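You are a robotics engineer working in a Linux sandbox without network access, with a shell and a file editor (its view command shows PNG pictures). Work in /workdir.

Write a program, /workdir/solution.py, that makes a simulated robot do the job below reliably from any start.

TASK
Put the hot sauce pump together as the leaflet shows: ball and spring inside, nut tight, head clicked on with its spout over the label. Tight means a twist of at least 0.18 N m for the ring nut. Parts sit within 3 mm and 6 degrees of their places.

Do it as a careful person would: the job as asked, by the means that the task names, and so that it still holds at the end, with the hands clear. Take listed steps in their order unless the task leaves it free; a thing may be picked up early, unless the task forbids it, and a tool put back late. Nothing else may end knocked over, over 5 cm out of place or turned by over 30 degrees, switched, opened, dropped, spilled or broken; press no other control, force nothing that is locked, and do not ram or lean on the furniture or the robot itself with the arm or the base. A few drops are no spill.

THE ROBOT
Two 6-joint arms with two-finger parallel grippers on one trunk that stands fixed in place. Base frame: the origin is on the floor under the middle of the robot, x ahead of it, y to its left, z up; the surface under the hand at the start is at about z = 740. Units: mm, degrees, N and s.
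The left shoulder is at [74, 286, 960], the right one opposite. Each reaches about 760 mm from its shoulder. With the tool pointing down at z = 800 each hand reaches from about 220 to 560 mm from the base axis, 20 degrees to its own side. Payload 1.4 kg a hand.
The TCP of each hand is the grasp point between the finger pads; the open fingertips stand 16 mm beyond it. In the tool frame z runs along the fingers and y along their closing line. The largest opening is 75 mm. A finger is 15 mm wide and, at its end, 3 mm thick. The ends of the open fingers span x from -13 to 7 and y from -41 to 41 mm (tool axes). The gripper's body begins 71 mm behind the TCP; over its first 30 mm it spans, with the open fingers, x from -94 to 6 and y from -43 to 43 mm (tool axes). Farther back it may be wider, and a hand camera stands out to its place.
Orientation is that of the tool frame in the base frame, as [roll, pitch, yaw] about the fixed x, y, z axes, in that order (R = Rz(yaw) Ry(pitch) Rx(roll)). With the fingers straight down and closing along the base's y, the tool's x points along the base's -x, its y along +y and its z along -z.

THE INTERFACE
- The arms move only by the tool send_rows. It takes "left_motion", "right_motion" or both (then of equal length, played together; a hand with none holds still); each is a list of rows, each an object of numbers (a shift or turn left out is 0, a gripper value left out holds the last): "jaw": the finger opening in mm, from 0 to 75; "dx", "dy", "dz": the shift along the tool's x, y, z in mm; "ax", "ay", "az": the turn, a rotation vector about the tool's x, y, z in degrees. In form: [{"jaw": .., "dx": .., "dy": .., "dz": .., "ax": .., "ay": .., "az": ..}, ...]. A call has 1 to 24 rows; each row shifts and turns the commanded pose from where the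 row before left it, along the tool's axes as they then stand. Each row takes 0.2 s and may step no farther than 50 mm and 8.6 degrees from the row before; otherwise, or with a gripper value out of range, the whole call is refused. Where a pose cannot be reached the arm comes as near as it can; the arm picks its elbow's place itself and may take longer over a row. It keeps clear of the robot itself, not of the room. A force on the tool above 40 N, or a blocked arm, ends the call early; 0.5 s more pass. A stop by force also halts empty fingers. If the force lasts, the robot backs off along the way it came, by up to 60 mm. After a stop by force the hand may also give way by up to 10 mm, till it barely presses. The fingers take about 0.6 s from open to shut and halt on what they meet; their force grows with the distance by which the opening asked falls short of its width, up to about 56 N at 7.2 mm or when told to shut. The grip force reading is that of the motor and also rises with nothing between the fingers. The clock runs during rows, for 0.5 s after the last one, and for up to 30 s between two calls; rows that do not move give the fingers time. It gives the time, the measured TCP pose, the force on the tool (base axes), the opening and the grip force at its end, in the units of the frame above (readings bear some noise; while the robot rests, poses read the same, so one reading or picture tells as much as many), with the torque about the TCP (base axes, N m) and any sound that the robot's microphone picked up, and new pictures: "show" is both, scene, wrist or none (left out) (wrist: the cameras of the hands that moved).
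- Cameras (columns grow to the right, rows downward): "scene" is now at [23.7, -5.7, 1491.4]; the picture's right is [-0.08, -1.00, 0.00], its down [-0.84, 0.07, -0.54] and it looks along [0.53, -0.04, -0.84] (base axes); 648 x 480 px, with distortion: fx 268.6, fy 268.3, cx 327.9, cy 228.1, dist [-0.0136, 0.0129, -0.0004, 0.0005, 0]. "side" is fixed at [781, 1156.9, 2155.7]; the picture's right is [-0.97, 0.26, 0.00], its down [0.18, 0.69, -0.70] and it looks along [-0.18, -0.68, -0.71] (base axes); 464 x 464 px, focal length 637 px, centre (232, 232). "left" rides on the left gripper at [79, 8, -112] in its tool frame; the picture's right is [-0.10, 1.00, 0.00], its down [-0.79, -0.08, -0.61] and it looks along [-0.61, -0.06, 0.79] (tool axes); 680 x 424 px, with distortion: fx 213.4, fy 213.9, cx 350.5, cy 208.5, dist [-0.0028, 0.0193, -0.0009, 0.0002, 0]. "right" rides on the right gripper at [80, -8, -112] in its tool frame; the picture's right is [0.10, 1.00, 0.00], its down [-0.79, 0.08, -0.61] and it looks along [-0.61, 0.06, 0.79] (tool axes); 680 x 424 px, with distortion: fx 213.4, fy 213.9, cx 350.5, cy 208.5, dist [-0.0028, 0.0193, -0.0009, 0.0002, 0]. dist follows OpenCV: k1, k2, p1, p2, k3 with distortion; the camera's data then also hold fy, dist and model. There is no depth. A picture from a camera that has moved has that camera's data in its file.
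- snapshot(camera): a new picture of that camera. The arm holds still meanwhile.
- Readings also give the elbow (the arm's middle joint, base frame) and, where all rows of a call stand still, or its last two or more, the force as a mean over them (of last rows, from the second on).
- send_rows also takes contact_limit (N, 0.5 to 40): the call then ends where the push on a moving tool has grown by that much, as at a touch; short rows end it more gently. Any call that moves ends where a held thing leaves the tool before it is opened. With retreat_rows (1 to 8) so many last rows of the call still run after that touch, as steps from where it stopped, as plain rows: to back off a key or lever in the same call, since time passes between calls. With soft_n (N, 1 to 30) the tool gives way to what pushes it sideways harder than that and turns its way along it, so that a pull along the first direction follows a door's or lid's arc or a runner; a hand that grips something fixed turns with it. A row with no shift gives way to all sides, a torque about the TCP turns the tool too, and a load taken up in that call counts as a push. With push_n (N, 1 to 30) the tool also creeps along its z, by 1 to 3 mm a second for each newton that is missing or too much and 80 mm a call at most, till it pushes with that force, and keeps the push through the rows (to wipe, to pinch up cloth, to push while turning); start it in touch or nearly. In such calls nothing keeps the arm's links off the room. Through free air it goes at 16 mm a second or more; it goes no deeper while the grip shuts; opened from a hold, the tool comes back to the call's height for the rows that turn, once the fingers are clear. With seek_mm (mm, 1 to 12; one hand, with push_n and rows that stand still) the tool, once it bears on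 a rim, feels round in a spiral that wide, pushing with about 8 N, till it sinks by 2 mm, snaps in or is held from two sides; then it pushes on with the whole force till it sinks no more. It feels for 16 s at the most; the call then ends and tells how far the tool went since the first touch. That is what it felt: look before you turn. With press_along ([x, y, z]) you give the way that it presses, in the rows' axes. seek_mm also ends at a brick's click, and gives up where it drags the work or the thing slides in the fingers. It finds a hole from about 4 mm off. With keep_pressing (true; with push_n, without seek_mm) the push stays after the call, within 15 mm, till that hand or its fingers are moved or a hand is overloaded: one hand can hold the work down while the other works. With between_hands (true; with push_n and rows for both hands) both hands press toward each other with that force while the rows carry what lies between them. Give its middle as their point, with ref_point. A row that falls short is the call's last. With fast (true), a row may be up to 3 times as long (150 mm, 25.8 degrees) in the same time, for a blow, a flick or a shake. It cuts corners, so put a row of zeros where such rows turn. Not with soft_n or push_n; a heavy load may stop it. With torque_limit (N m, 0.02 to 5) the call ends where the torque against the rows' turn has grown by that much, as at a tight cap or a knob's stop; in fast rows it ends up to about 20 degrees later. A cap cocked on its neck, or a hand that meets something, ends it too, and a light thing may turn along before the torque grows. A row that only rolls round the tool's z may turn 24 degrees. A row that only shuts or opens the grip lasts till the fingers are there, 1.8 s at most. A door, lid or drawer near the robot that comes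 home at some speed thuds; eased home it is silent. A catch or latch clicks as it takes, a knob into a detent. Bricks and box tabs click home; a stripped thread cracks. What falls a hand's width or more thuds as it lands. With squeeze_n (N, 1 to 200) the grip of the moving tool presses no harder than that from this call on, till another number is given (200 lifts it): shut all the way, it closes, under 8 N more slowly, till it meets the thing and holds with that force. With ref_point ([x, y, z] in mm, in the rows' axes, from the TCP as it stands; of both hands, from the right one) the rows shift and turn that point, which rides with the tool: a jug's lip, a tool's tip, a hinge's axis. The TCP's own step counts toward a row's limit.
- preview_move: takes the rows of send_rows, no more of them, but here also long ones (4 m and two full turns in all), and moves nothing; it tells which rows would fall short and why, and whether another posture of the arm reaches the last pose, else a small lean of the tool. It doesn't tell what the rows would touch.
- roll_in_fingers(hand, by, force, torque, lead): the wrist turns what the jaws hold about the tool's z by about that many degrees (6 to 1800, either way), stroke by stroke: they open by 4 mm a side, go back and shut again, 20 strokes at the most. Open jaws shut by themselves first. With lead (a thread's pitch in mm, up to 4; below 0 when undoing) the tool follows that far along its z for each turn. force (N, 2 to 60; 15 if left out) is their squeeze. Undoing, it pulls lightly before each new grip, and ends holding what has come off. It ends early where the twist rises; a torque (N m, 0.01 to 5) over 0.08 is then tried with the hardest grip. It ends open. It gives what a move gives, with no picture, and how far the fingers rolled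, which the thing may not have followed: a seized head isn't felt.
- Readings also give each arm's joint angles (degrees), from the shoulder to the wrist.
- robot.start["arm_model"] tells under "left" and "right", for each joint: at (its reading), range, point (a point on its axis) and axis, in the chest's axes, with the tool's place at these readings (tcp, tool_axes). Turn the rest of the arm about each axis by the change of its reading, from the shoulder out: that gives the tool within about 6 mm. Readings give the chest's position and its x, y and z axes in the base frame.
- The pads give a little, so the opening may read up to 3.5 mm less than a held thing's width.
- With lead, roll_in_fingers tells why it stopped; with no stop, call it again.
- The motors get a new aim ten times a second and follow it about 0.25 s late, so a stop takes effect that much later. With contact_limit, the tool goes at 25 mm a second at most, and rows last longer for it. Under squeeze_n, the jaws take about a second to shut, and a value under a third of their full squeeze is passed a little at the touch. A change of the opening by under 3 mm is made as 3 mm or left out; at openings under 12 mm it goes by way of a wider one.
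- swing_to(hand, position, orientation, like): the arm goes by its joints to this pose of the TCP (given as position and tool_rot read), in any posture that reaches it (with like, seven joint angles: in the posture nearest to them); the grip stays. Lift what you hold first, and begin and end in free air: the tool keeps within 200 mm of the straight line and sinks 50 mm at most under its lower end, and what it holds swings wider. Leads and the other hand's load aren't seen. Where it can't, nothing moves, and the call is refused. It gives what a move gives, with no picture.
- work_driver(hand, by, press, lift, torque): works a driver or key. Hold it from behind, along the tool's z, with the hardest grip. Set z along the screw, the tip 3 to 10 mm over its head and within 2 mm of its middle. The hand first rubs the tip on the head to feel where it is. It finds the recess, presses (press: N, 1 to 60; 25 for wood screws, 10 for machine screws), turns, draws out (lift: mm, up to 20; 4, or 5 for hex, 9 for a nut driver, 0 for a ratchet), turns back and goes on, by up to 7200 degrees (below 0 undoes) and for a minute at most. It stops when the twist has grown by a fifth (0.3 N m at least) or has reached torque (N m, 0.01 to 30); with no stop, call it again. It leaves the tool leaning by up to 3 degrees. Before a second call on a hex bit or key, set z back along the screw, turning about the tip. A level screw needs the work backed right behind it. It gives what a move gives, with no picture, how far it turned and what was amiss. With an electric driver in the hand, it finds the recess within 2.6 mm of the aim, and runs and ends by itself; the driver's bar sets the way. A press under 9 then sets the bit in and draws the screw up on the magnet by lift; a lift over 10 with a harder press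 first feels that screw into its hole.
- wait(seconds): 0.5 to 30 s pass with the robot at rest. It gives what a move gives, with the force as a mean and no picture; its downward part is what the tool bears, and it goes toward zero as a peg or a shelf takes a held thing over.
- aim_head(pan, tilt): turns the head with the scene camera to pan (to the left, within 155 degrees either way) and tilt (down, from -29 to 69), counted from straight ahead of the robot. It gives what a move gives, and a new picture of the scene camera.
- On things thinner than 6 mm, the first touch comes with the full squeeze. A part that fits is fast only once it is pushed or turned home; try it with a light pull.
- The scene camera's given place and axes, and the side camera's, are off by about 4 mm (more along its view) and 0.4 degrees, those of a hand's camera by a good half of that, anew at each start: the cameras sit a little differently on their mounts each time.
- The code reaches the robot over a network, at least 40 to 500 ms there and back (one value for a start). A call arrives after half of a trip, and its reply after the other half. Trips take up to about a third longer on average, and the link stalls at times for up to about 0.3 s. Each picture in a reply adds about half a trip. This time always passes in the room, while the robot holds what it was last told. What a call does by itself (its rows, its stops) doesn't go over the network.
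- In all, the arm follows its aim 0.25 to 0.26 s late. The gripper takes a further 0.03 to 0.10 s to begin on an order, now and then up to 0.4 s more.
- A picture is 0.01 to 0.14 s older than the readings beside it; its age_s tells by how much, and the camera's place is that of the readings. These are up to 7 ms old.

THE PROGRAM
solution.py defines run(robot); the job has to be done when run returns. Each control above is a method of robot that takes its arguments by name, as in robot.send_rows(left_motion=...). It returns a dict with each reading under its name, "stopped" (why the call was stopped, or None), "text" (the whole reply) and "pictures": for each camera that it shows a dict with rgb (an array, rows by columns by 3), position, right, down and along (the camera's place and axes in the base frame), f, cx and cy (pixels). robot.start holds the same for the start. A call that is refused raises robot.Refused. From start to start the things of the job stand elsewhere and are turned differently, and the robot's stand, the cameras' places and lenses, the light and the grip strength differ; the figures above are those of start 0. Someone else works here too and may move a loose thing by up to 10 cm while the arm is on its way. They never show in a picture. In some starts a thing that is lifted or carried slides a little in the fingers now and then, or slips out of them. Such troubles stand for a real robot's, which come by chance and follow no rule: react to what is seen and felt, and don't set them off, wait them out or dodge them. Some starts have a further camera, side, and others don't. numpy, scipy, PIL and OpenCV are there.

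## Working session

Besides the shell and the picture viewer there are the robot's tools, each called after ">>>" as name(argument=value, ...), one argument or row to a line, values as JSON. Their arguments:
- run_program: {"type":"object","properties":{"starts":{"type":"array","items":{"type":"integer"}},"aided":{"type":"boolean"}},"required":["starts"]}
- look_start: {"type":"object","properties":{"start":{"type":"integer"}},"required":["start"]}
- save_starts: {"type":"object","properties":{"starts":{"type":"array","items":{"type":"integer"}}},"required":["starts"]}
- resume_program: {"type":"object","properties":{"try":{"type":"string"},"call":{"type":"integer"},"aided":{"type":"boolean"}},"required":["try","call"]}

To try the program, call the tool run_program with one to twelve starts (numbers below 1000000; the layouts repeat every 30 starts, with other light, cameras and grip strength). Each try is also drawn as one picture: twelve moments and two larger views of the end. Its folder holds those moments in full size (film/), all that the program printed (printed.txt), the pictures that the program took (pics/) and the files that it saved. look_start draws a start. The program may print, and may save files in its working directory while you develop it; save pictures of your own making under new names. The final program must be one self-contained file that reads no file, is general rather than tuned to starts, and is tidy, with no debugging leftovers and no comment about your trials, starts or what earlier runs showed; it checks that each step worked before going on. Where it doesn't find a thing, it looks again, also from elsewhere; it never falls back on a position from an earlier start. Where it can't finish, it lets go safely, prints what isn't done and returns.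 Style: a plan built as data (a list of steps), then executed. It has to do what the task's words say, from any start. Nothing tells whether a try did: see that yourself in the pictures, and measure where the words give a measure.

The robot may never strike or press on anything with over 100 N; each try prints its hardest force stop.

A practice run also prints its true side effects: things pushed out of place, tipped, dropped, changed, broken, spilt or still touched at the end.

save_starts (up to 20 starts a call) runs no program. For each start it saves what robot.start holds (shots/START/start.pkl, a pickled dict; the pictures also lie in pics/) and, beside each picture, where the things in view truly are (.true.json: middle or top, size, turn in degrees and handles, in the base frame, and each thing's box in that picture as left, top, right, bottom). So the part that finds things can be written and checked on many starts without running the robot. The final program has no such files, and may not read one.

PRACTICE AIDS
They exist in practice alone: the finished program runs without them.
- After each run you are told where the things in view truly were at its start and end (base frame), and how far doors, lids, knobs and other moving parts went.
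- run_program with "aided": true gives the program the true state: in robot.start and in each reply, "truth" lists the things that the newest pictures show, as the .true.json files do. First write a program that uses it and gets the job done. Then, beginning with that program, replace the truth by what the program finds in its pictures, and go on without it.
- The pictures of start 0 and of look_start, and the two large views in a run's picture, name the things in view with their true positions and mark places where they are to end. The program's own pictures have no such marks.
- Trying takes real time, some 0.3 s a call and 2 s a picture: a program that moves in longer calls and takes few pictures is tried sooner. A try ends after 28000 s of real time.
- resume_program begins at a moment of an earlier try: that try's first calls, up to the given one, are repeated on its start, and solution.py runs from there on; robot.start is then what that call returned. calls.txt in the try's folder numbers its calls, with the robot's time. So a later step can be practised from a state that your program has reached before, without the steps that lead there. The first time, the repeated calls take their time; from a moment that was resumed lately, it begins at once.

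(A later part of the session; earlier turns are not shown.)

```bash
cd /workdir && cat src/f_world.py src/g_rig.py
```

```text
# --------------------------------------------------------------------------- what is known, as a Kalman filter
# Its state holds each arm's joint errors (lasting offsets, and play that changes with every move),
# each camera's seat on its hand, and each thing's pose on what carries it.

JOINT_OFFSET = np.array([1.0, 1.0, 1.0, 2.2, 2.2, 2.2])
JOINT_PLAY = np.array([0.18, 0.08, 0.08, 0.1, 0.1, 0.12])
CAMERA_SEAT = (2.2, 2.2, 2.2, 0.3, 0.3, 0.3)
ON_TABLE = (8.0, 8.0, 0.15, 0.1, 0.1, 4.0)
JOSTLED = np.array([5.0, 5.0, 0.05, 0.05, 0.05, 3.0])
SLID = np.array([2.0, 0.4, 3.0, 1.0, 6.0, 4.0])
GOOD_FIT = 0.36
GLIMPSE = 0.22


def camera_of(hand):
    return hand + " camera"


@dataclass
class Node:
    slot: slice
    parent: str = None
    pose: np.ndarray = None


class World:
    def __init__(self):
        names = [camera_of(hand) for hand in HANDS] + list(KINDS)
        self.nodes = {hand: Node(slice(12 * i, 12 * i + 12)) for i, hand in enumerate(HANDS)}
        self.nodes.update({name: Node(slice(24 + 6 * i, 30 + 6 * i)) for i, name in enumerate(names)})
        self.cov = np.diag(np.r_[JOINT_OFFSET, JOINT_PLAY, JOINT_OFFSET, JOINT_PLAY, np.ones(6 * len(names))] ** 2)
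        self.joints = {}
        self.error = {hand: np.zeros(12) for hand in HANDS}

    def known(self):
        return [name for name in KINDS if self.root(name) in HANDS or self.nodes[self.root(name)].pose is not None]

    def standing(self):
        return [name for name in self.known() if self.root(name) not in HANDS]

    def held_by(self, hand):
        return next((name for name in self.known() if self.nodes[name].parent == hand), None)

    def root(self, name):
        parent = self.nodes[name].parent
        return name if parent is None else self.root(parent)

    def posture(self, hand):
        return self.joints[hand] + self.error[hand][:6] + self.error[hand][6:]

    def pose(self, name):
        if name is None:
            return np.eye(4)
        if name in HANDS:
            return tool_pose(name, self.posture(name))
        return self.pose(self.nodes[name].parent) @ self.nodes[name].pose

    def put(self, name, pose, spread, parent=None):
        """Set a pose anew, given in the base frame, with spreads along and about its parent's axes."""
        node = self.nodes[name]
        node.parent, node.pose = parent, inverse(self.pose(parent)) @ pose
        self.cov[node.slot, :] = self.cov[:, node.slot] = 0
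        self.loosen(name, spread)

    def loosen(self, name, spread):
        slot = self.nodes[name].slot
        self.cov[slot, slot] += np.diag(np.square(spread)) if np.ndim(spread) == 1 else spread

    def slacken(self, name, size=1.0):
        """Allow for an arm having bent, or for a thing having slid in the fingers or been jostled where it stands."""
        node = self.nodes[name]
        if name in HANDS:
            self.loosen(name, size * np.r_[np.zeros(6), 2.5 * JOINT_PLAY])
        elif node.parent in HANDS:
            about_tcp = np.eye(6)
            about_tcp[:3, 3:] = np.radians(np.cross(np.eye(3), node.pose[:3, 3] - 8 * Z)).T
            self.loosen(name, about_tcp @ np.diag(np.square(size * SLID)) @ about_tcp.T)
        else:
            self.loosen(name, size * JOSTLED)

    def forget(self, name):
        self.nodes[name].parent = self.nodes[name].pose = None

    def adopt(self, other):
        self.nodes, self.cov, self.error = other.nodes, other.cov, other.error

    def arm_moved(self, hand, joints, shaken=False, drift=0.008):
        travel = np.abs(joints - self.joints.get(hand, joints))
        kept = np.r_[np.ones(6), np.exp(-(travel + 2.0 * shaken) / 0.4)]
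        slot = self.nodes[hand].slot
        self.joints[hand] = joints
        self.error[hand] *= kept
        self.cov[slot, :] *= kept[:, None]
        self.cov[:, slot] *= kept
        play = np.sqrt(JOINT_PLAY ** 2 * (1 - kept[6:] ** 2) + 0.02 ** 2)
        self.loosen(hand, np.r_[np.full(6, drift * math.sqrt(travel.sum())), play])

    def revisit(self, shot):
        """Take the arm to stand as it stood for an earlier picture."""
        self.arm_moved(shot.hand, shot.joints, drift=0.0)

    def camera_at(self, shot):
        return tool_pose(shot.hand, shot.joints + self.error[shot.hand][:6]) @ self.nodes[camera_of(shot.hand)].pose

    def motion(self, name, point):
        """How a point that rides on a node shifts and turns with each element of the state."""
        rates = np.zeros((6, len(self.cov)))
        while name is not None:
            node = self.nodes[name]
            if name in HANDS:
                for i, (place, axes) in enumerate(joint_frames(name, self.posture(name))):
                    axis = joint_sign(name, i) * axes[:, JOINT_AXIS[i]]
                    column = np.r_[np.radians(np.cross(axis, point - place)), axis]
                    rates[:, node.slot.start + i] = rates[:, node.slot.start + 6 + i] = column
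            else:
                axes, lever = self.pose(node.parent)[:3, :3], point - self.pose(name)[:3, 3]
                rates[:, node.slot] = np.block([[axes, np.radians(np.cross(axes.T, lever)).T], [0 * axes, axes]])
            name = node.parent
        return rates

    def seen_from(self, name, observer):
        """A node's pose in another's frame, and how that is nudged by each element of the state."""
        pose, base = self.pose(name), self.pose(observer)
        rates = self.motion(name, pose[:3, 3]) - self.motion(observer, pose[:3, 3])
        return inverse(base) @ pose, np.kron(np.eye(2), base[:3, :3].T) @ rates

    def blockers(self, camera, name):
        """The other things that may stand in the line of sight to this one."""
        eye = self.pose(camera)
        target = carry(inverse(eye) @ self.pose(name), Z * KINDS[name].height / 2)
        found = []
        for other in self.known():
            pose = inverse(eye) @ self.pose(other)
            middle = carry(pose, Z * KINDS[other].height / 2)
            nearest = target * np.clip(middle @ target / (target @ target), 0, 1)
            sizes = [math.hypot(KINDS[n].radius, KINDS[n].height / 2) for n in (name, other)]
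            if other != name and norm(middle - nearest) < sum(sizes):
                found.append((KINDS[other].shape, inverse(pose)))
        return found

    def fit(self, view, hand, name, shape=None):
        """Fit a thing where it is expected in a hand's picture."""
        expected, rates = self.seen_from(name, camera_of(hand))
        blockers = [] if shape else self.blockers(camera_of(hand), name)
        spread = rates @ self.cov @ rates.T + self.doubt(name, expected)
        return fit_shape(view, shape or KINDS[name].shape, expected, spread, blockers)

    def absorb(self, hand, name, fit):
        """Take in a fit that was made just now."""
        expected, rates = self.seen_from(name, camera_of(hand))
        spread = rates @ self.cov @ rates.T + self.doubt(name, expected)
        gain = self.cov @ rates.T @ np.linalg.inv(np.eye(6) + fit.weight @ spread)
        change = gain @ fit.pull
        self.cov -= gain @ fit.weight @ rates @ self.cov
        self.cov = (self.cov + self.cov.T) / 2
        for key, node in self.nodes.items():
            if key in HANDS:
                self.error[key] += change[node.slot]
            elif node.pose is not None:
                node.pose = nudged(node.pose, change[node.slot])

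    def doubt(self, name, pose):
        """Covariance of the errors that remain in a fit however many edges it has. They grow with the range,
        and are greater for a small thing half hidden by the fingers."""
        distance, ray = norm(pose[:3, 3]), unit(pose[:3, 3])
        across, along, turned = max(distance, 120) / 900, distance / 350, 0.15
        if self.nodes[name].parent in HANDS and name not in BULKY:
            across, along, turned = (0.8, 7.0, 3.0) if KINDS[name].shape.tint is WIRY else (0.3, 3.0, 1.5)
        doubt = np.diag(np.repeat([across, turned], 3) ** 2)
        doubt[:3, :3] += np.outer(ray, ray) * along ** 2
        return doubt


# --------------------------------------------------------------------------- moving the arms
# Postures are true joint angles; the motors are told them less the joint offsets known so far.
# The joints stick, so moves that must end accurately carry a fading shake that frees them.

STIFFNESS = np.array([1.4, 1.4, 1.4, 0.175, 0.175, 0.175])     # N m a degree
SHAKE = np.array([0.6, 1.5, -1.5, 1.4, 1.1, 2.2])
ROW_NAMES = ("dx", "dy", "dz", "ax", "ay", "az")
ROWS_A_CALL = 24
OPEN = 75.0


class Trouble(Exception):
    """A step did not go as it should."""


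def between(a, b, share):
    return nudged(a, share * gap(b, a))


class Rig:
    def __init__(self, robot, world):
        self.robot, self.world = robot, world
        self.reply, self.aim, self.goal, self.trim = None, {}, {}, {hand: np.zeros(6) for hand in HANDS}
        self.sounds = ""
        self.take(robot.start)
        for hand in HANDS:
            self.lose_aim(hand)

    def take(self, reply, shaken=None):
        self.reply = reply
        self.sounds += reply.get("text", "").partition("heard:")[2].partition("\n")[0]
        for hand in HANDS:
            self.world.arm_moved(hand, np.delete(np.array(reply[hand + "_joint angles"], float), 2), hand == shaken)
        return reply

    def width(self, hand):
        return self.reply[hand + "_width"]

    def target(self, hand):
        """The tool pose that the arm was last sent to."""
        return tool_pose(hand, self.goal[hand])

    def read_pose(self, hand):
        axes = Rotation.from_euler("xyz", self.reply[hand + "_tool_rot"], degrees=True).as_matrix()
        return frame(self.reply[hand + "_position"], axes)

    def lose_aim(self, hand):
        """After a move that the robot ended by itself, carry on from where the arm stands."""
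        self.aim[hand] = tool_pose(hand, self.world.joints[hand])
        self.goal[hand] = self.world.posture(hand)

    def motor_angles(self, hand, postures):
        return np.clip(postures - self.world.error[hand][:6] + self.trim[hand], JOINT_LOW + 0.5, JOINT_HIGH - 0.5)

    def play(self, hand, postures, extra=0.0, jaw=None, shaken=False, **options):
        """Send one row for each posture, with extra degrees on top of each."""
        postures = np.array(postures)
        rows = []
        for pose in tool_pose(hand, self.motor_angles(hand, postures) + extra):
            step = inverse(self.aim[hand]) @ pose
            count = math.ceil(max(norm(step[:3, 3]) / 48, norm(turn_of(step)) / 8.3, 0.1))
            for share in np.arange(count):
                part = inverse(between(np.eye(4), step, share / count)) @ between(np.eye(4), step, (share + 1) / count)
                rows.append(dict(zip(ROW_NAMES, map(float, np.r_[part[:3, 3], turn_of(part)]))))
            self.aim[hand] = pose
        self.goal[hand] = postures[-1]
        if jaw is not None:
            rows[0]["jaw"] = float(jaw)
        show = options.pop("show", "none")
        for first in range(0, len(rows), ROWS_A_CALL):
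            last = first + ROWS_A_CALL >= len(rows)
            reply = self.robot.send_rows(**{hand + "_motion": rows[first:first + ROWS_A_CALL]}, **options,
                                         show=show if last else "none")
            self.take(reply, hand if shaken else None)
            if reply["stopped"]:
                self.lose_aim(hand)
                raise Trouble(f"the {hand} arm stopped: {reply['stopped']}")
        return reply

    def hold(self, hand, count=1, **options):
        """Rows that leave the aim where it is."""
        row = {"dz": 0.0} if "jaw" not in options else {"jaw": float(options.pop("jaw"))}
        return self.take(self.robot.send_rows(**{hand + "_motion": [row] * count}, **options))

    def set_jaw(self, hand, opening, **options):
        self.hold(hand, 3, jaw=np.clip(opening, 0, OPEN), **options)

    def anchor(self, hand):
        """Tell the robot the aim outright, so that later rows start from a known pose."""
        angles = self.motor_angles(hand, self.goal[hand])
        pose = tool_pose(hand, angles)
        try:
            self.take(self.robot.swing_to(
                hand=hand, position=pose[:3, 3].tolist(), like=np.insert(angles, 2, 0.0).tolist(),
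                orientation=Rotation.from_matrix(pose[:3, :3]).as_euler("xyz", degrees=True).tolist()))
            self.aim[hand] = pose
        except self.robot.Refused:
            pass

    def line_to(self, hand, pose, pace):
        """Postures along the straight line from the present goal to a tool pose."""
        start = self.target(hand)
        step = gap(pose, start)
        count = math.ceil(max(norm(step[:3]) / pace, norm(step[3:]) / (pace / 4), 0.1))
        postures = posture_for(hand, np.array([nudged(start, step * (i + 1) / count) for i in range(count)]))
        if room_in_joints(postures).min() < -2:
            raise Trouble(f"the {hand} arm cannot reach that far")
        return postures

    def glide(self, hand, pose, pace=12.0, **options):
        return self.play(hand, self.line_to(hand, pose, pace), **options)

    def ease(self, hand, pose, pace=6.0, shake=1.0, fade=14, force=(0, 0, 0), **options):
        """Glide to a pose, exerting the force, under a shake that then fades out."""
        postures = self.line_to(hand, pose, pace)
        postures = np.r_[postures, np.tile(postures[-1], (fade + 1, 1))]
        left = np.arange(len(postures))[::-1]
        beat = np.where((left[:, None] + np.array([1, 0, 0, 0, 1, 1])) // 2 % 2, 1, -1)
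        size = SHAKE + (0, max(0.0, math.sin(math.radians(postures[-1, 1])) - 0.4), 0, 0, 0, 0)
        extra = shake * size * beat * np.minimum(left / fade, 1)[:, None] ** 0.8
        return self.play(hand, postures, extra + self.yielding(hand, postures[-1], force), shaken=True, **options)

    def feel_down(self, hand):
        """Let the robot feel for the hole under what the hand holds."""
        down = -self.world.pose(hand)[2, :3]
        self.hold(hand, 3, push_n=8, seek_mm=5, press_along=down.tolist())
        self.lose_aim(hand)
        self.anchor(hand)

    def learn_sag(self, hand):
        """After an eased move in free air: aim off by part of what the joints still fall short."""
        short = self.goal[hand] - self.world.joints[hand] - self.world.error[hand][:6]
        step = np.clip(short, -1.5, 1.5) * (0.3 + 0.5 * short ** 2 / (short ** 2 + 0.3))
        self.trim[hand] = np.clip(self.trim[hand] + step, -2.5, 2.5)

    def yielding(self, hand, posture, force):
        """Degrees by which to aim beyond a posture so that the TCP exerts this force."""
        tcp = tool_pose(hand, posture)[:3, 3]
        torques = [joint_sign(hand, i) * axes[:, JOINT_AXIS[i]] @ np.cross(tcp - place, force) / 1000
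                   for i, (place, axes) in enumerate(joint_frames(hand, posture))]
        return torques / STIFFNESS
```

```bash
cd /workdir && cat src/h_plan.py src/i_eyes.py
```

```text
# --------------------------------------------------------------------------- choosing grips, places and paths

HEADINGS = np.arange(0.0, 360.0, 5.0)
TILTS = np.r_[-135.0:-60:15, -60:0:10, 0:40:10, 38, 45, 50, 55, 60:136:15]
PLATFORM = Shape([Block(250, 480, 0, 895, at=frame((-80, 0, 0))), Round(70, 895, 1500)])
TABLE_FRONT = 215.0
SPOTS = np.array([(x, y, TABLE) for x in range(250, 560, 30) for y in range(-450, 361, 30)], float)
PARKED = np.array([-35.0, -10.0, 95.0, 70.0, 90.0, 0.0])
RAISED = np.array([0.0, 0.0, 72.0, 72.0, 90.0, 0.0])
HOVER = 45.0
LIFT = 35.0


@dataclass
class Move:
    """A way to take a thing and to put it down: the tool's pose on it as it is taken, and the tool's at the end."""
    cost: float = math.inf
    hand: str = None
    pinch: Pinch = None
    grip: np.ndarray = None
    tool: np.ndarray = None

    def goal(self):
        return self.tool @ inverse(self.grip)


def cheapest(moves):
    return min([Move(), *moves], key=lambda move: move.cost)


def other_hand(hand):
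    return HANDS[hand == HANDS[0]]


def reach_to(hand, points):
    return np.linalg.norm((points - SHOULDER[hand])[..., :2], axis=-1)


def is_lying(pose):
    return pose[2, 2] < 0.7


def on_table(pose):
    """The pose stood upright on the table."""
    return frame(flat(pose[:3, 3]) + TABLE * Z, swing_onto(pose[:3, 2], Z) @ pose[:3, :3])


def on_side(name):
    """The pose of a thing that lies with its middle over the origin."""
    height, tilt = KINDS[name].lying
    return frame((0, KINDS[name].height / 2, height), turn(tilt * X))


def pad_point(pinch):
    """The middle of the pads in the tool frame."""
    return np.array([np.interp(pinch.depth, (4, 10), (1.0, -2.5)), 0.0, FINGER_TIP - pinch.depth])


def grips_for(pinch):
    """Tool poses in a thing's frame, for each heading and tilt."""
    pad, axes = pad_point(pinch), pointing(HEADINGS[:, None], TILTS)
    height = np.maximum(pinch.height, pinch.floor - (axes @ (FINGER_CORNERS - pad).T)[..., 2, :].min(-1))
    return frames(height[..., None] * Z - axes @ pad, axes)


def rim_grips():
    """Tool poses in the jar's frame that take it by a wall."""
    kind, grips = KINDS[JAR], []
    pot = kind.shape.solids[0]
    half = np.array([pot.half_x, pot.half_y, 0]) - pot.wall / 2
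    for out, along in ((X, Y), (-X, Y), (Y, X), (-Y, X)):
        for share, way, tilt in itertools.product(np.arange(-0.6, 0.7, 0.2), (1, -1), (-15, 0, 15, 30, 45, 55, 65, 75)):
            axes = pointing(bearing(way * along), tilt)
            grips.append(frame(half * (out + share * along) + kind.pinch.height * Z - axes @ pad_point(kind.pinch), axes))
    return np.array(grips)


def wide_opening(pinch):
    return min(OPEN, pinch.width + max(26, 42 - pinch.width))


def thing_spheres(name, pose):
    """Spheres that cover a thing at this pose."""
    kind = KINDS[name]
    if name == LID:
        spheres = [(x, y, 8, 14) for x in (-46, -23, 0, 23, 46) for y in (-66, -44, -22, 0, 22, 44, 66)]
    elif name == JAR:
        spheres = [(x, y, z, 13) for x in np.linspace(-44, 44, 5) for y in np.linspace(-64, 64, 7) for z in (10, 35, 100)]
    elif name == HEAD:
        spheres = [(0, 0, 15, 20)] + [(0, y, 14, 14) for y in (-30, -52, -74, -94)]
    else:
        r = min(kind.radius, kind.height / 2)
        ring = spokes(6) * (kind.radius - r) if kind.radius > r + 3 else np.zeros((1, 3))
        spheres = [(x, y, z, r) for x, y, _ in ring for z in np.linspace(r, kind.height - r, int(kind.height / r))]
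    spheres = np.array(spheres, float)
    return np.c_[carry(pose, spheres[:, :3]), spheres[:, 3]]


def room_around(spheres, obstacles):
    """The least distance from the spheres to the obstacles."""
    return min([math.inf] + [(shape.distance(carry(inverse(pose), spheres[:, :3])) - spheres[:, 3]).min()
                             for shape, pose, _ in obstacles])


def spaced(hand, stops, pace=26.0):
    """Postures on the way through the stops, a row's length apart."""
    path = [stops[0]]
    for a, b in zip(stops, stops[1:]):
        fine = tool_pose(hand, a + np.linspace(0, 1, 9)[:, None] * (b - a))
        steps = np.abs([gap(p, q) for p, q in zip(fine, fine[1:])]).sum(0)
        count = math.ceil(max(norm(steps[:3]) / pace, norm(steps[3:]) / 6.5, np.abs(b - a).max() / 7))
        path += [a + (b - a) * (i + 1) / count for i in range(count)]
    return np.array(path + [stops[-1]])


class Planner:
    def __init__(self, world):
        self.world = world
        self.shunned = {}       # the space in which each lost bulky thing may now stand

    def obstacle(self, name, pose=None):
        """A thing's shape, pose and outer radius."""
        kind = KINDS[name]
        return kind.shape, self.world.pose(name) if pose is None else pose, math.hypot(kind.radius, kind.height)

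    def obstacles(self, without=None):
        standing = [name for name in self.world.standing() if name != without]
        return [(PLATFORM, np.eye(4), math.inf), *self.shunned.values(), *map(self.obstacle, standing)]

    def clearance(self, hand, postures, spheres, obstacles, other_posture=PARKED):
        """The least distance from the arm and its spheres to the table, the obstacles and the other arm."""
        centres, radii = arm_spheres(hand, postures, spheres)
        room = centres[..., 2] - TABLE
        for shape, pose, reach in obstacles:
            near = np.linalg.norm(centres - pose[:3, 3], axis=-1) < reach + radii + 40
            if near.any():
                room[near] = np.minimum(room[near], shape.distance(carry(inverse(pose), centres[near])))
        for centre, radius in zip(*arm_spheres(other_hand(hand), other_posture, np.array([(-20, 0, -90, 125.0)]))):
            room = np.minimum(room, np.linalg.norm(centres - centre, axis=-1) - radius)
        return (room - radii).min(-1)

    def costs(self, hand, tools, rise, opening, obstacles, allowed=True):
        """The cost of each tool pose, which must also work when raised and when drawn back."""
        variants = [tools, frames(tools[..., :3, 3] + rise * Z, tools[..., :3, :3])]
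        variants += [tools @ frame(-back * Z) for back in (HOVER / 2, HOVER)]
        postures = posture_for(hand, np.stack(variants, -3))
        room = room_in_joints(postures).min(-1)
        cost = np.full(room.shape, np.inf)
        able = (room > 3.5) & allowed
        if able.any():
            spheres = hand_spheres(opening)
            spheres[spheres[:, 2] > 5, 3] -= 4
            clear = self.clearance(hand, postures[able], spheres, obstacles)
            least = np.minimum(clear.min(-1), 16)
            wrist = np.abs(postures[able][:, 0] - JOINT_ZERO)
            fair = 60 / np.minimum(room[able], 20) + wrist[:, 4] / 12 + wrist[:, 5] / 40
            fair += 40 / np.maximum(least + 0.2 * np.minimum(clear.mean(-1), 16), 1)
            cost[able] = np.where(least > 2, fair, np.inf)
        return cost

    def best_move(self, name, pose, goals, rise=LIFT, steepest=180.0):
        """The cheapest way to take a thing from a pose to one of the goals."""
        kind, obstacles, moves = KINDS[name], self.obstacles(name), []
        pinch = kind.side_pinch if is_lying(pose) else kind.pinch
        grips, opening = grips_for(pinch), wide_opening(pinch)

        def level(at):
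            return np.abs((at @ grips)[..., 2, 1]) < (0.1 if is_lying(at) else 1.0)

        for hand in HANDS:
            lean = np.degrees(np.arccos(np.clip(-(pose @ grips)[..., 2, 2], -1, 1)))
            pick = lean / 5 + self.costs(hand, pose @ grips, LIFT, opening, obstacles + [self.obstacle(name, pose)],
                                         level(pose) & (np.abs(TILTS) <= steepest) & (lean < 80))
            for goal in goals if np.isfinite(pick).any() else ():
                useful = np.isfinite(pick) if kind.symmetry else np.isfinite(pick).any(0)
                place = self.costs(hand, goal @ grips, rise, opening, obstacles, useful & level(goal))
                spun = np.indices(place.shape)[0] if kind.symmetry else np.broadcast_to(place.argmin(0), place.shape)
                total = pick + np.take_along_axis(place, spun, 0)
                i, j = np.unravel_index(total.argmin(), total.shape)
                moves.append(Move(total[i, j], hand, pinch, grips[i, j], goal @ grips[spun[i, j], j]))
        return cheapest(moves)

    def free_spots(self, name, hands, reserved=(), lying=False):
        """Lists of poses in which a thing may be put at one free place each, the handiest places first."""
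        kind, obstacles = KINDS[name], self.obstacles(name) + list(reserved)
        room = np.min([shape.distance(carry(inverse(pose), SPOTS + z * Z)) for shape, pose, _ in obstacles for z in (7, 100)], 0)
        stretch = np.min([np.abs(reach_to(hand, SPOTS) - 320) for hand in hands], 0)
        cost = np.linalg.norm(SPOTS - self.world.pose(name)[:3, 3], axis=1) / 250 + (stretch / 70) ** 2
        stance, period = (on_side(name), 360) if lying else (np.eye(4), kind.symmetry or 1)
        taken = []
        for spot in SPOTS[np.argsort(cost + 150 / np.clip(room, 1, 110))]:
            if all(norm(spot - other) > 40 for other in taken) and len(taken) < 40:
                poses = [frame(spot, turn(yaw * Z)) @ stance for yaw in np.arange(0, period, 30)]
                footprints = [thing_spheres(name, pose) for pose in poses]
                poses = [pose for pose, spheres in zip(poses, footprints)
                         if (spheres[:, 0] - spheres[:, 3]).min() > TABLE_FRONT and room_around(spheres, obstacles) > 22]
                if poses:
                    taken.append(spot)
                    yield poses

    def relay(self, name, hands, onward=lambda pose: 0.0, reserved=()):
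        """The best move to a free place near these hands; onward gives the cost of going on from there.
        A lying thing is stood up, or else laid where it can be stood up from."""
        pose = self.world.pose(name)

        def search(lying, further):
            moves = []
            for goals in self.free_spots(name, hands, reserved, lying):
                for some in [[goal] for goal in goals] if lying else [goals]:
                    move = self.best_move(name, pose, some)
                    if move.hand:
                        move.cost += min(further(move.goal()), 100.0) + 0.4 * len(moves)
                        moves.append(move)
                if sum(move.cost < 100 for move in moves) >= 4:
                    break
            return cheapest(moves)

        move = search(False, onward)
        if move.hand or not is_lying(pose):
            return move
        upright = [goals[0] for goals in itertools.islice(self.free_spots(name, hands, reserved), 5)]
        return search(True, lambda laid: self.best_move(name, laid, upright).cost)

    def resting_place(self, hand, name):
        """A pose on the table to which a hand can bring what it holds."""
        held, obstacles = self.world.nodes[name].pose, self.obstacles()
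        for lying in (False, True) if KINDS[name].lying else (False,):
            for goals in self.free_spots(name, [hand], lying=lying):
                spins = (0,) if KINDS[name].symmetry else HEADINGS
                goals = np.array([goal @ frame(axes=turn(spin * Z)) for goal in goals for spin in spins])
                costs = self.costs(hand, goals @ inverse(held), LIFT, OPEN, obstacles)
                if np.isfinite(costs.min()):
                    return goals[costs.argmin()]
        raise Trouble(f"there is no place to put the {name} down")

    def vantage(self, hand, name, tool):
        """A tool pose near this one at which the hand's camera has bare table behind the held thing."""
        nodes, obstacles, kind = self.world.nodes, self.obstacles(), KINDS[name]
        tools = frames(tool[:3, 3] + np.concatenate([r * spokes(12) for r in (50, 90, 130)]), tool[:3, :3])
        costs = self.costs(hand, tools, 0, OPEN, obstacles)
        for i, pose in enumerate(tools):
            eye, middle = (pose @ nodes[camera_of(hand)].pose)[:3, 3], carry(pose @ nodes[name].pose, kind.height / 2 * Z)
            stretch = np.linspace(1, (eye[2] - TABLE) / (eye[2] - middle[2]), 12)[:, None]
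            sight = np.c_[eye + stretch * (middle - eye), stretch * min(kind.radius + 6, 30)]
            costs[i] += norm(pose[:3, 3] - tool[:3, 3]) / 40 - min(room_around(sight, obstacles), 0) / 2
        return tools[costs.argmin()] if np.isfinite(costs.min()) else tool

    def jar_path(self):
        """The stops on the jar's cheapest way to where an arm can stand over it, and the parts in that way."""
        pose, others = self.world.pose(JAR), [name for name in self.world.standing() if name != JAR]
        body = thing_spheres(JAR, frame(axes=pose[:3, :3]))
        shifts = np.stack(np.mgrid[-480:61:15, -330:331:15], -1)
        places = pose[:3, 3] + np.dstack([shifts, np.zeros(shifts.shape[:2])])
        centres = places[:, :, None] + body[:, :3]
        room = np.array([(shape.distance(carry(inverse(at), centres)) - body[:, 3]).min(-1)
                         for shape, at, _ in map(self.obstacle, others)])
        start = np.argwhere(~shifts.any(-1))[0]
        hits = room < np.minimum(20, room[:, start[0], start[1]] - 1)[:, None, None]
        crowds = room < np.where([is_lying(self.world.pose(name)) for name in others], 130, 40)[:, None, None]
        prices = np.array([math.inf if KINDS[name].pinch is None else 1.5 + (name in BULKY) for name in others])
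        nearer, farther = np.sort([reach_to(hand, places) for hand in HANDS], 0)
        comfort = np.maximum(nearer - 350, 0) / 25 + 4 * step_up(farther, 455, 20)
        fit = (nearer > 250) & (nearer < 405) & ((centres[..., 0] - body[:, 3]).min(-1) > TABLE_FRONT)
        best = (math.inf, None, None)
        for end in np.argwhere(fit):
            for stops in ([start, end], [start, (end[0], start[1]), end], [start, (start[0], end[1]), end]):
                line = np.concatenate([np.linspace(a, b, 30) for a, b in zip(stops, stops[1:])])
                cells = line.round().astype(int)
                blocking = hits[:, cells[:, 0], cells[:, 1]].any(1)
                blocking |= crowds[:, end[0], end[1]] & np.isfinite(prices) & (end != start).any()
                steps = 15 * np.linalg.norm(np.diff(line, axis=0), axis=1)
                length = steps @ (1 + np.maximum(nearer[cells[1:, 0], cells[1:, 1]] - 520, 0) / 40)
                cost = comfort[tuple(end)] + length / 120 + 0.6 * (length > 0) * len(stops) + prices[blocking].sum()
                if cost < best[0]:
                    best = (cost, [places[tuple(stop)] for stop in stops], list(itertools.compress(others, blocking)))
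        if best[1] is None:
            raise Trouble("the jar cannot be brought within reach")
        return best[1:]

    def best_drag(self, end):
        """The best grip on the jar's wall for sliding it toward a place, and how far that grip takes it."""
        pose, grips, pinch, moves = self.world.pose(JAR), rim_grips(), KINDS[JAR].pinch, []
        way, obstacles = flat(end - pose[:3, 3]), self.obstacles(JAR)
        levers = grips[:, :3, 3] @ pose[:3, :3].T
        awkward = np.abs(np.cross(unit(way), levers)[:, 2]) / 25 - levers @ unit(way) / 40 + 12 * (1 + grips[:, 2, 2])
        for hand in HANDS:
            cost = self.costs(hand, pose @ grips, 0, wide_opening(pinch), obstacles + [self.obstacle(JAR)])
            for share in (0.25, 0.5, 0.75, 1.0):
                there = moved(pose, share * way) @ grips
                cost = np.maximum(cost, self.costs(hand, there, 0, wide_opening(pinch), obstacles, np.isfinite(cost)))
                i = (cost + awkward).argmin()
                moves.append(Move(cost[i] + awkward[i] + 30 * (1 - share), hand, pinch, grips[i], there[i]))
        return cheapest(moves)

    def exits(self, hand, posture):
        """Ways out of a posture, as lists of stops: straight up for a stretch, then some way toward the raised posture."""
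        pose = tool_pose(hand, posture)
        rises = posture_for(hand, frames(pose[:3, 3] + np.arange(30, 181, 30)[:, None] * Z, pose[:3, :3]))
        stops = [posture, *itertools.takewhile(lambda rise: room_in_joints(rise) > 0, rises)]
        return [stops[:count] + [stops[count - 1] + share * (RAISED - stops[count - 1]) * (0, 1, 1, 1, 0.5, 0)]
                for count in range(1, len(stops) + 1) for share in (0, 0.15, 0.3, 0.55, 1)]

    def route(self, hand, start, end, opening):
        """Postures that lead from start to end, as directly as leaves room."""
        held, spheres, obstacles = self.world.held_by(hand), hand_spheres(opening), self.obstacles()
        if held:
            spheres = np.r_[spheres, thing_spheres(held, self.world.nodes[held].pose)]
        ends, other = np.array([start, end]), self.world.posture(other_hand(hand))
        at_ends = np.minimum(self.clearance(hand, ends, spheres, obstacles, other), 28) - 3

        def spare(stops):
            path = spaced(hand, stops)
            away = np.linalg.norm(tool_pose(hand, path)[:, None, :3, 3] - tool_pose(hand, ends)[:, :3, 3], axis=-1)
            needed = np.minimum((at_ends + 0.2 * away).min(1), 28)
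            return min((self.clearance(hand, path, spheres, obstacles, other) - needed).min(), 0)

        def length(stops):
            return np.linalg.norm(np.diff(tool_pose(hand, spaced(hand, stops))[:, :3, 3], axis=0), axis=1).sum()

        best, most = [start, end], spare([start, end])
        if most < 0:
            leaving, arriving = ([(length(way), spare(way), way) for way in self.exits(hand, posture)] for posture in ends)
            pairs = sorted(itertools.product(leaving, arriving), key=lambda pair: pair[0][0] + pair[1][0])
            for (_, out_spare, out), (_, in_spare, into) in pairs:
                if min(out_spare, in_spare) > most:
                    room = min(out_spare, in_spare, spare([out[-1], into[-1]]))
                    if room > most:
                        best, most = out + into[::-1], room
        if most < -12:
            raise Trouble(f"there is no free way for the {hand} arm")
        return spaced(hand, best)[1:]


# --------------------------------------------------------------------------- looking

TRACKING_RANGE = 430.0


class Eyes:
    def __init__(self, rig, world):
        self.rig, self.world = rig, world
        self.finger_fits = dict.fromkeys(HANDS, 0)
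        self.view, self.scores, self.open_view = None, {}, {}
        self.ignored = {LEAFLET}
        for hand in HANDS:
            picture = rig.reply["pictures"][hand]
            axes = Rotation.from_matrix(np.c_[picture["right"], picture["down"], picture["along"]]).as_matrix()
            seat = inverse(rig.read_pose(hand)) @ frame(picture["position"], axes)
            world.put(camera_of(hand), world.pose(hand) @ seat, CAMERA_SEAT, hand)

    def develop(self, hand):
        """The hand's picture in the latest reply, with its own gripper left out."""
        world, opening = self.world, self.rig.width(hand)
        view = View(self.rig.reply["pictures"][hand])
        if self.finger_fits[hand] < 4 and opening > 70:
            fit = world.fit(view, hand, hand, finger_outline(opening))
            if fit.score > 0.55:
                world.absorb(hand, hand, fit)
                self.finger_fits[hand] += 1
        view.cover([carry(inverse(world.nodes[camera_of(hand)].pose), hull) for hull in gripper_hulls(opening)])
        if opening > 70:
            self.open_view[hand] = view
        return view

    def study(self, hand, ignore=None):
        """Bring what is known up to date from the latest picture; gives the score of each thing that it should show."""
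        world = self.world
        self.view, self.scores = self.develop(hand), {}
        for name in world.known():
            distance = norm(world.seen_from(name, camera_of(hand))[0][:3, 3])
            if name not in self.ignored and name != ignore and distance < TRACKING_RANGE:
                self.track(hand, name)
        return self.scores

    def track(self, hand, name, closely=False):
        """Fit a thing where it is expected; if it is loose and fits badly there, also a little way off.
        A held thing looks the same in every picture, so its fit counts only when asked for or when it has slid."""
        world, parent = self.world, self.world.nodes[name].parent
        fit, news = world.fit(self.view, hand, name), closely or parent != hand
        if fit.edges is None or fit.edges.share < 0.2:
            return
        if (fit.score < 0.68 or fit.surprise > 3.5) and parent not in KINDS:
            strict = world.cov.copy()
            world.slacken(name)
            if parent != hand and max(self.scores.values(), default=0) < 0.68:
                world.slacken(hand)
            shifted = world.fit(self.view, hand, name)
            if shifted.score > max(fit.score + (0.08 if fit.surprise < 3.5 else -0.02), 0.48):
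                fit, news = shifted, True
            else:
                world.cov = strict
        self.scores[name] = fit.score
        if news and fit.score > GOOD_FIT:
            world.absorb(hand, name, fit)

    def look(self, hand):
        self.rig.hold(hand, show="wrist")
        return self.study(hand)
```

```bash
cd /workdir && cat src/j_find.py src/k_scout.py
```

```text
# --------------------------------------------------------------------------- finding things
# Each picture's cue is laid over level slices above the table and averaged with the other pictures'.
# Where a slice shows the thing's cross-section, its edges are fitted to tell whether it is really there.

CELL = 3.0
WORK_AREA = np.array([(190.0, -660.0), (860.0, 560.0)])
GROUND = np.stack(np.meshgrid(*[np.arange(low, high, CELL) for low, high in WORK_AREA.T], [TABLE], indexing="ij"), -1)[:, :, 0]
SEARCH_RANGE = 680.0
LEAFLET_FROM = 560.0


def cue_image(view, cue, table_colour):
    red, green, blue = np.moveaxis(view.colour / table_colour + 0.05, -1, 0)
    if cue == "dark":
        return step_up(-np.maximum.reduce([red, green, blue]), -0.72, 0.1)
    if cue == "white":
        return step_up(np.minimum.reduce([red, green, blue]), 1.22, 0.1)
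    if cue == "red":
        return step_up(1 - green / red, 0.3, 0.1) * step_up(blue / green, 0.8, 0.1)
    if cue == "blue":
        return step_up(1 - red / blue, 0.25, 0.1)
    if cue == "bench":
        return np.maximum(step_up(1 - blue / red, 0.2, 0.08), step_up(1 - np.maximum(red, blue) / green, 0.1, 0.05))
    return step_up(view.texture, 0.55, 0.3)


def stances(name):
    """Poses in which a thing may rest over the origin, each with the heights at which to look for it."""
    kind = KINDS[name]
    yaws = np.arange(-125, -55, 2.5) if name == LEAFLET else np.arange(0, kind.symmetry or 1, 7.5)
    found = [(frame(axes=turn(yaw * Z)), kind.levels) for yaw in yaws]
    if kind.lying:
        found += [(frame(axes=turn(yaw * Z)) @ on_side(name), (round(kind.lying[0] - 2),)) for yaw in range(0, 360, 15)]
    return found


def cross_section(name, stance, level):
    """Weights that compare a slice's cells within the thing with those around it."""
    kind = KINDS[name]
    reach = int((max(kind.radius, kind.height / 2 * is_lying(stance)) + 24) / CELL)
    cells = CELL * np.stack(np.mgrid[-reach:reach + 1, -reach:reach + 1], -1)
    shape = Shape(kind.shape.solids[:1]) if name in BULKY else kind.shape
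    outside = shape.distance(carry(inverse(stance), np.dstack([cells, np.full(cells.shape[:2], level)])))
    within, around = outside < 1, (outside > 7) & (outside < 17)
    return (within / within.sum()).astype(np.float32), (around / around.sum()).astype(np.float32)


def slice_at(cells, evidence):
    """The share of the pictures that show the cue, and that show a bench, at each cell."""
    sums = np.tile((0.02, 0.0, 0.1), cells.shape[:2] + (1,))
    for view, back, images in evidence:
        ahead = carry(back, cells)
        distance = np.linalg.norm(ahead, axis=-1)
        seen = (distance < SEARCH_RANGE) & (ahead[..., 2] > 0.42 * distance)
        values = sampled(images, view.pixels(ahead[seen]))
        values[:, :2] *= values[:, 2:]
        sums[seen] += values * nearness(distance[seen])[:, None]
    return (sums[..., :2] / sums[..., 2:]).astype(np.float32)


def nearness(distance):
    return (400 / np.maximum(distance, 240)) ** 2


@dataclass
class Shot:
    hand: str
    joints: np.ndarray
    view: View


@dataclass
class Candidate:
    pose: np.ndarray
    match: float        # how well the slices show it
    score: float = 0.0  # how well its edges fit

    def rating(self):
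        return self.score + 0.25 * self.match


def distinct(name, a, b):
    """Whether two poses of a thing differ by more than a fit would make up."""
    kind = KINDS[name]
    step = gap(a @ frame(kind.height / 2 * Z), b @ frame(kind.height / 2 * Z))
    turned = abs(wrap(step[5], kind.symmetry)) if kind.symmetry else angle_between(a[:3, 2], b[:3, 2])
    return norm(np.r_[step[:3] / 22, turned / 45]) > 1


class Finder:
    def __init__(self, world):
        self.world = world

    def floors(self, name):
        """The cells of each level surface on which a thing may stand, and which of them are free."""
        world = self.world
        others = world.standing()
        raised = -world.nodes[JAR].pose[2, 3] if world.nodes[JAR].parent == name else 0.0
        floors = [(GROUND + raised * Z, GROUND[..., 0] > (LEAFLET_FROM if name == LEAFLET else 0))]
        for other in others:
            if KINDS[other].plate and name not in BULKY:
                pose = world.pose(other)
                i, j = np.maximum((pose[:2, 3] - 130 - WORK_AREA[0]) // CELL, 0).astype(int)
                cells = GROUND[i:i + 87, j:j + 87] + (pose[2, 3] + KINDS[other].plate - TABLE) * Z
                floors.append((cells, KINDS[other].shape.solids[0].across(carry(inverse(pose), cells)) < 4))
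        for cells, free in floors:
            for other in others:
                free &= KINDS[other].shape.distance(carry(inverse(world.pose(other)), cells + 7 * Z)) > 3.5
        return floors

    def unexplained(self, shot, cue):
        """The part of a picture that shows neither the gripper nor anything known, flat tops apart."""
        world, free = self.world, shot.view.free.copy()
        for name in world.known():
            pose, kind = inverse(world.camera_at(shot)) @ world.pose(name), KINDS[name]
            for solid in kind.shape.solids[:1 if name == BOARD else None]:
                ahead = carry(pose, Shape([solid]).edges(inverse(pose)[:3, 3], 6.0)[0])
                ahead = ahead[(ahead[:, 2] > 20) & (np.linalg.norm(ahead[:, :2], axis=1) < 6 * ahead[:, 2])]
                if len(ahead) > 2:
                    hull = cv2.convexHull(np.round(shot.view.pixels(ahead)).astype(np.int32))
                    cv2.polylines(free, [hull], True, 0, 9)
                    if not (kind.plate and solid is kind.shape.solids[0] and cue != kind.cue):
                        cv2.fillConvexPoly(free, hull, 0)
        return free

    def evidence(self, shots, cue):
        """For each picture: its view, the base frame in its camera's, and the images of the cue, of the benches
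        beside the table and of what is unexplained."""
        found = []
        for shot in shots:
            table_colour = self.table_colour(shot)
            images = [cue_image(shot.view, key, table_colour) for key in (cue, "bench")] + [self.unexplained(shot, cue)]
            found.append((shot.view, inverse(self.world.camera_at(shot)), np.dstack(images).astype(np.float32)))
        return found

    def table_colour(self, shot):
        ahead = carry(inverse(self.world.camera_at(shot)), GROUND[20:160:6, 30:-30:6])
        pixels = shot.view.pixels(ahead[shot.view.shows(ahead)])
        return np.median(sampled(shot.view.colour, pixels) if len(pixels) > 20 else shot.view.colour[:200].reshape(-1, 3), 0)

    def guesses(self, name, shots, middle, radius):
        """The likeliest poses of a thing within the radius of a place: standing, lying, or showing only its foot."""
        evidence, options = self.evidence(shots, KINDS[name].cue), stances(name)
        peaks = {"standing": [], "foot": [], "lying": []}
        for cells, free in self.floors(name):
            free &= np.linalg.norm((cells - middle)[..., :2], axis=-1) < radius
            slices = {z: slice_at(cells + z * Z, evidence) for z in {z for _, levels in options for z in levels}}
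            for stance, levels in options:
                sections = [cross_section(name, stance, level) for level in levels]
                matches = [cv2.filter2D(slices[z][..., 0], -1, a - b) for z, (a, b) in zip(levels, sections)]
                on_bench = cv2.filter2D(slices[levels[0]][..., 1], -1, sections[0][1])
                sorts = {"lying" if is_lying(stance) else "standing": np.mean(matches, 0)}
                sorts.update({"foot": matches[0]} if len(levels) > 1 else {})
                for sort, match in sorts.items():
                    match = free * (match - on_bench)
                    tops = (match == ndimage.maximum_filter(match, 9)) & (match > max(0.6 * match.max(), 0.12))
                    peaks[sort] += [Candidate(frame(cells[i, j]) @ stance, match[i, j])
                                    for i, j in np.argwhere(tops[4:-4, 4:-4]) + 4]
        found = []
        for most, group in zip((4, 3, 3), peaks.values()):
            group.sort(key=lambda peak: -peak.match)
            room = len(found) + most
            for peak in group:
                if len(found) < room and peak.match > 0.65 * group[0].match:
                    if all(distinct(name, peak.pose, other.pose) for other in found):
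                        found.append(peak)
        return found

    def trial(self, name, pose, shots, most):
        """A copy of the world with the thing fitted to the pictures that show it best, and their mean score."""
        world = copy.deepcopy(self.world)
        world.put(name, pose, ON_TABLE)
        kind, ranked, total, weights = KINDS[name], [], 0.0, 0.05
        for shot in shots:
            ahead = inverse(world.camera_at(shot)) @ pose
            if norm(ahead[:3, 3]) < SEARCH_RANGE:
                world.revisit(shot)
                share = edges_in(shot.view, kind.shape, ahead, world.blockers(camera_of(shot.hand), name), 6.0).share
                ranked.append((share ** 2 * nearness(norm(ahead[:3, 3])), shot))
        for weight, shot in sorted(ranked, key=lambda entry: -entry[0])[:most]:
            if weight > 0.08:
                world.revisit(shot)
                fit = world.fit(shot.view, shot.hand, name)
                if fit.score > GOOD_FIT:
                    world.absorb(shot.hand, name, fit)
                total, weights = total + weight * fit.score, weights + weight
        for hand in HANDS:
            world.revisit(Shot(hand, self.world.joints[hand], None))
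        return total / weights, world

    def candidates(self, name, shots, middle, radius):
        """The poses at which the pictures may show a thing that is not known, the best first."""
        found = self.guesses(name, shots, middle, radius)
        for candidate in found:
            candidate.score, world = self.trial(name, candidate.pose, shots, 4)
            candidate.pose = world.pose(name)
        return sorted(found, key=lambda candidate: -candidate.rating())

    def accept(self, name, pose, shots):
        self.world.adopt(self.trial(name, pose, shots, 12)[1])

    def label_vote(self, shots):
        """Above zero if the pictures show the label on the side of the jar where it is expected, or none opposite."""
        vote = 0.0
        for side in (1, -1):
            red, weight = 0.0, 0.0
            for shot in shots:
                pose = inverse(self.world.camera_at(shot)) @ self.world.pose(JAR)
                ahead = carry(pose, LABEL * (side, side, 1))
                facing = side * pose[:3, 1] @ unit(ahead.mean(0))
                seen = shot.view.shows(ahead)
                if facing > 0.1 and seen.sum() > 6:
                    image = cue_image(shot.view, "red", self.table_colour(shot))
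                    red += facing * sampled(image, shot.view.pixels(ahead[seen])).sum() / len(seen)
                    weight += facing * seen.mean()
            vote += side * (red - 0.2 * weight) / max(weight, 1.0)
        return vote


# --------------------------------------------------------------------------- going round and searching

# Heading toward the middle, reach, height, tilt and roll of the tool for a first look over the table.
SURVEY = ((-25, 300, 1000, 2, 0), (-12, 430, 1000, 14, 15), (20, 440, 1000, 15, -10),
          (22, 260, 1000, -2, 0), (45, 420, 1000, 12, -35), (55, 330, 980, 0, 35))
OUTLOOKS = [(heading, reach, height, np.interp(reach, (300, 540), (0, 35)), roll) for heading, reach, height, roll in
            itertools.product(range(-45, 76, 15), range(220, 541, 80), (905, 990), (-55, 0, 55))]
NEARBY = 170.0
SURE_FIT = 0.56


def outlook(hand, heading, reach, height, tilt, roll):
    m = MIRROR[hand]
    place = flat(SHOULDER[hand]) + reach * toward(m * heading) + height * Z
    return posture_for(hand, frame(place, pointing(m * heading, tilt) @ turn(m * roll * Z)))


class Scout:
    def __init__(self, robot):
        self.world = World()
        self.rig = Rig(robot, self.world)
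        self.eyes = Eyes(self.rig, self.world)
        self.planner = Planner(self.world)
        self.finder = Finder(self.world)
        self.last_seen = {}

    def note(self, *things):
        pass

    def travel(self, hand, posture, **options):
        rig = self.rig
        if room_in_joints(posture) < -2:
            raise Trouble(f"the {hand} arm cannot reach that far")
        rig.trim[hand] = np.zeros(6)
        rig.play(hand, self.planner.route(hand, rig.goal[hand], posture, rig.width(hand)), **options)

    def is_parked(self, hand):
        return np.abs(self.rig.goal[hand] - PARKED).max() < 5

    def park(self, hand):
        if not self.is_parked(hand):
            self.travel(hand, PARKED)
            self.rig.anchor(hand)

    def go_to(self, hand, pose):
        """Make way for a hand, take it to a pose and look from there."""
        self.park(other_hand(hand))
        self.travel(hand, posture_for(hand, pose))
        self.rig.anchor(hand)
        return self.settle(hand, pose, fade=8)

    def settle(self, hand, pose, ignore=None, **options):
        """Ease to a pose in free air and look from there."""
        self.rig.ease(hand, pose, show="wrist", **options)
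        self.rig.learn_sag(hand)
        return self.eyes.study(hand, ignore)

    def tour(self, stops):
        """A picture from each of these hands and postures."""
        shots = []
        for hand, posture in sorted(stops, key=lambda stop: (stop[0], stop[1][0])):
            self.park(other_hand(hand))
            if self.rig.width(hand) < OPEN - 3:
                self.rig.set_jaw(hand, OPEN)
            self.travel(hand, posture, show="wrist")
            self.eyes.study(hand)
            shots.append(Shot(hand, self.world.joints[hand], self.eyes.view))
        return shots

    def best_outlooks(self, points, count):
        """Hands and postures that between them see the points from close by and from several sides."""
        world, obstacles, stops, sight = self.world, self.planner.obstacles(), [], []
        for hand in HANDS:
            postures = np.array([outlook(hand, *entry) for entry in OUTLOOKS])
            postures = postures[room_in_joints(postures) > 5]
            for posture in postures[self.planner.clearance(hand, postures, hand_spheres(OPEN), obstacles) > 28]:
                camera = tool_pose(hand, posture) @ world.nodes[camera_of(hand)].pose
                ahead = carry(inverse(camera), points)
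                seen = self.eyes.open_view[hand].shows(ahead)
                for name in world.standing():
                    back = inverse(world.pose(name))
                    seen[seen] = KINDS[name].shape.depth(carry(back, camera[:3, 3]), carry(back, points[seen])) < 0.5
                stops.append((hand, posture))
                sight.append(seen * np.minimum(230 / np.linalg.norm(ahead, axis=1), 1) ** 2)
        chosen, sight, wanted = [], np.array(sight), np.ones(len(points))
        places = np.array([tool_pose(*stop)[:3, 3] for stop in stops])
        for _ in range(count):
            best = (sight @ wanted).argmax()
            chosen.append(stops[best])
            wanted = wanted * (1 - 0.7 * sight[best])
            sight[np.linalg.norm(places - places[best], axis=1) < 70] *= 0.1
        return chosen

    def lose(self, name):
        """Note that a thing, with all that it carries, is not where it was thought to be."""
        world = self.world
        self.last_seen[name] = place = world.pose(name)[:3, 3]
        if name == world.root(JAR):
            top = max(world.pose(part)[2, 3] + KINDS[part].height for part in world.known() if world.root(part) == name)
            self.planner.shunned[name] = (Shape([Round(195, TABLE, top)]), frame(flat(place)), math.inf)
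        world.forget(name)

    def search(self, name):
        """Unless a thing is known, look for it: round its last place, then all over the table. Tells if it is known."""
        world, shots = self.world, []
        likely = self.last_seen.get(name, world.pose(BOARD)[:3, 3] if BOARD in world.known() else None)
        for middle, radius, count in ((likely, NEARBY, 5), (TABLE * Z, math.inf, 14)):
            if name not in world.known() and middle is not None:
                cells = GROUND[:170:10, ::10].reshape(-1, 3) + 20 * Z
                cells = cells[np.linalg.norm((cells - middle)[:, :2], axis=1) < 0.7 * radius]
                shots += self.tour(self.best_outlooks(cells, count)) if len(cells) else []
                self.identify(name, shots, middle, radius)
        return name in world.known()

    def locate(self, name):
        if not self.search(name):
            raise Trouble(f"the {name} is nowhere to be seen")

    def identify(self, name, shots, middle=TABLE * Z, radius=math.inf):
        """Find a thing in the pictures; where they leave a doubt, closer ones are added to them."""
        found = self.finder.candidates(name, shots, middle, radius)
        self.note("found", name, found)
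        rivals = [other for other in found if other.rating() > found[0].rating() - 0.12][:3]
        if found and (found[0].score < SURE_FIT or any(distinct(name, found[0].pose, other.pose) for other in rivals)):
            places = np.array([carry(other.pose, KINDS[name].height / 2 * Z) for other in rivals])
            shots += self.tour(self.best_outlooks(places, 4))
            found = self.finder.candidates(name, shots, middle, radius)
            self.note("found", name, found)
        if found and found[0].score > GOOD_FIT + 0.05:
            self.finder.accept(name, found[0].pose, shots)
            self.planner.shunned.pop(name, None)
            if name == self.world.root(JAR):
                self.find_label(shots)

    def find_label(self, shots):
        """Turn the jar's frame so that the label is on its -y side."""
        world, vote = self.world, self.finder.label_vote(shots)
        if abs(vote) < 0.1:
            sides = carry(world.pose(JAR), [(0, -85, 65), (0, 85, 65)])
            vote = self.finder.label_vote(shots + self.tour(self.best_outlooks(sides, 4)))
        self.note("label vote", vote)
        if vote < 0:
            node = world.nodes[world.root(JAR)]
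            node.pose = node.pose @ frame(axes=turn(180 * Z))

    def survey(self):
        rig = self.rig
        for hand in HANDS:
            rig.anchor(hand)
            rig.play(hand, spaced(hand, [rig.goal[hand], np.r_[PARKED[0], RAISED[1:]]]))
            self.park(hand)
        shots = self.tour([(hand, outlook(hand, *entry)) for hand in HANDS for entry in SURVEY])
        for name in KINDS:
            if name == LEAFLET:
                for guess in self.finder.guesses(name, shots, TABLE * Z, math.inf)[:1]:
                    self.world.put(name, guess.pose, ON_TABLE)
            elif name not in self.world.known():
                self.identify(name, shots)
        for name in KINDS:
            if KINDS[name].pinch:
                self.locate(name)
```

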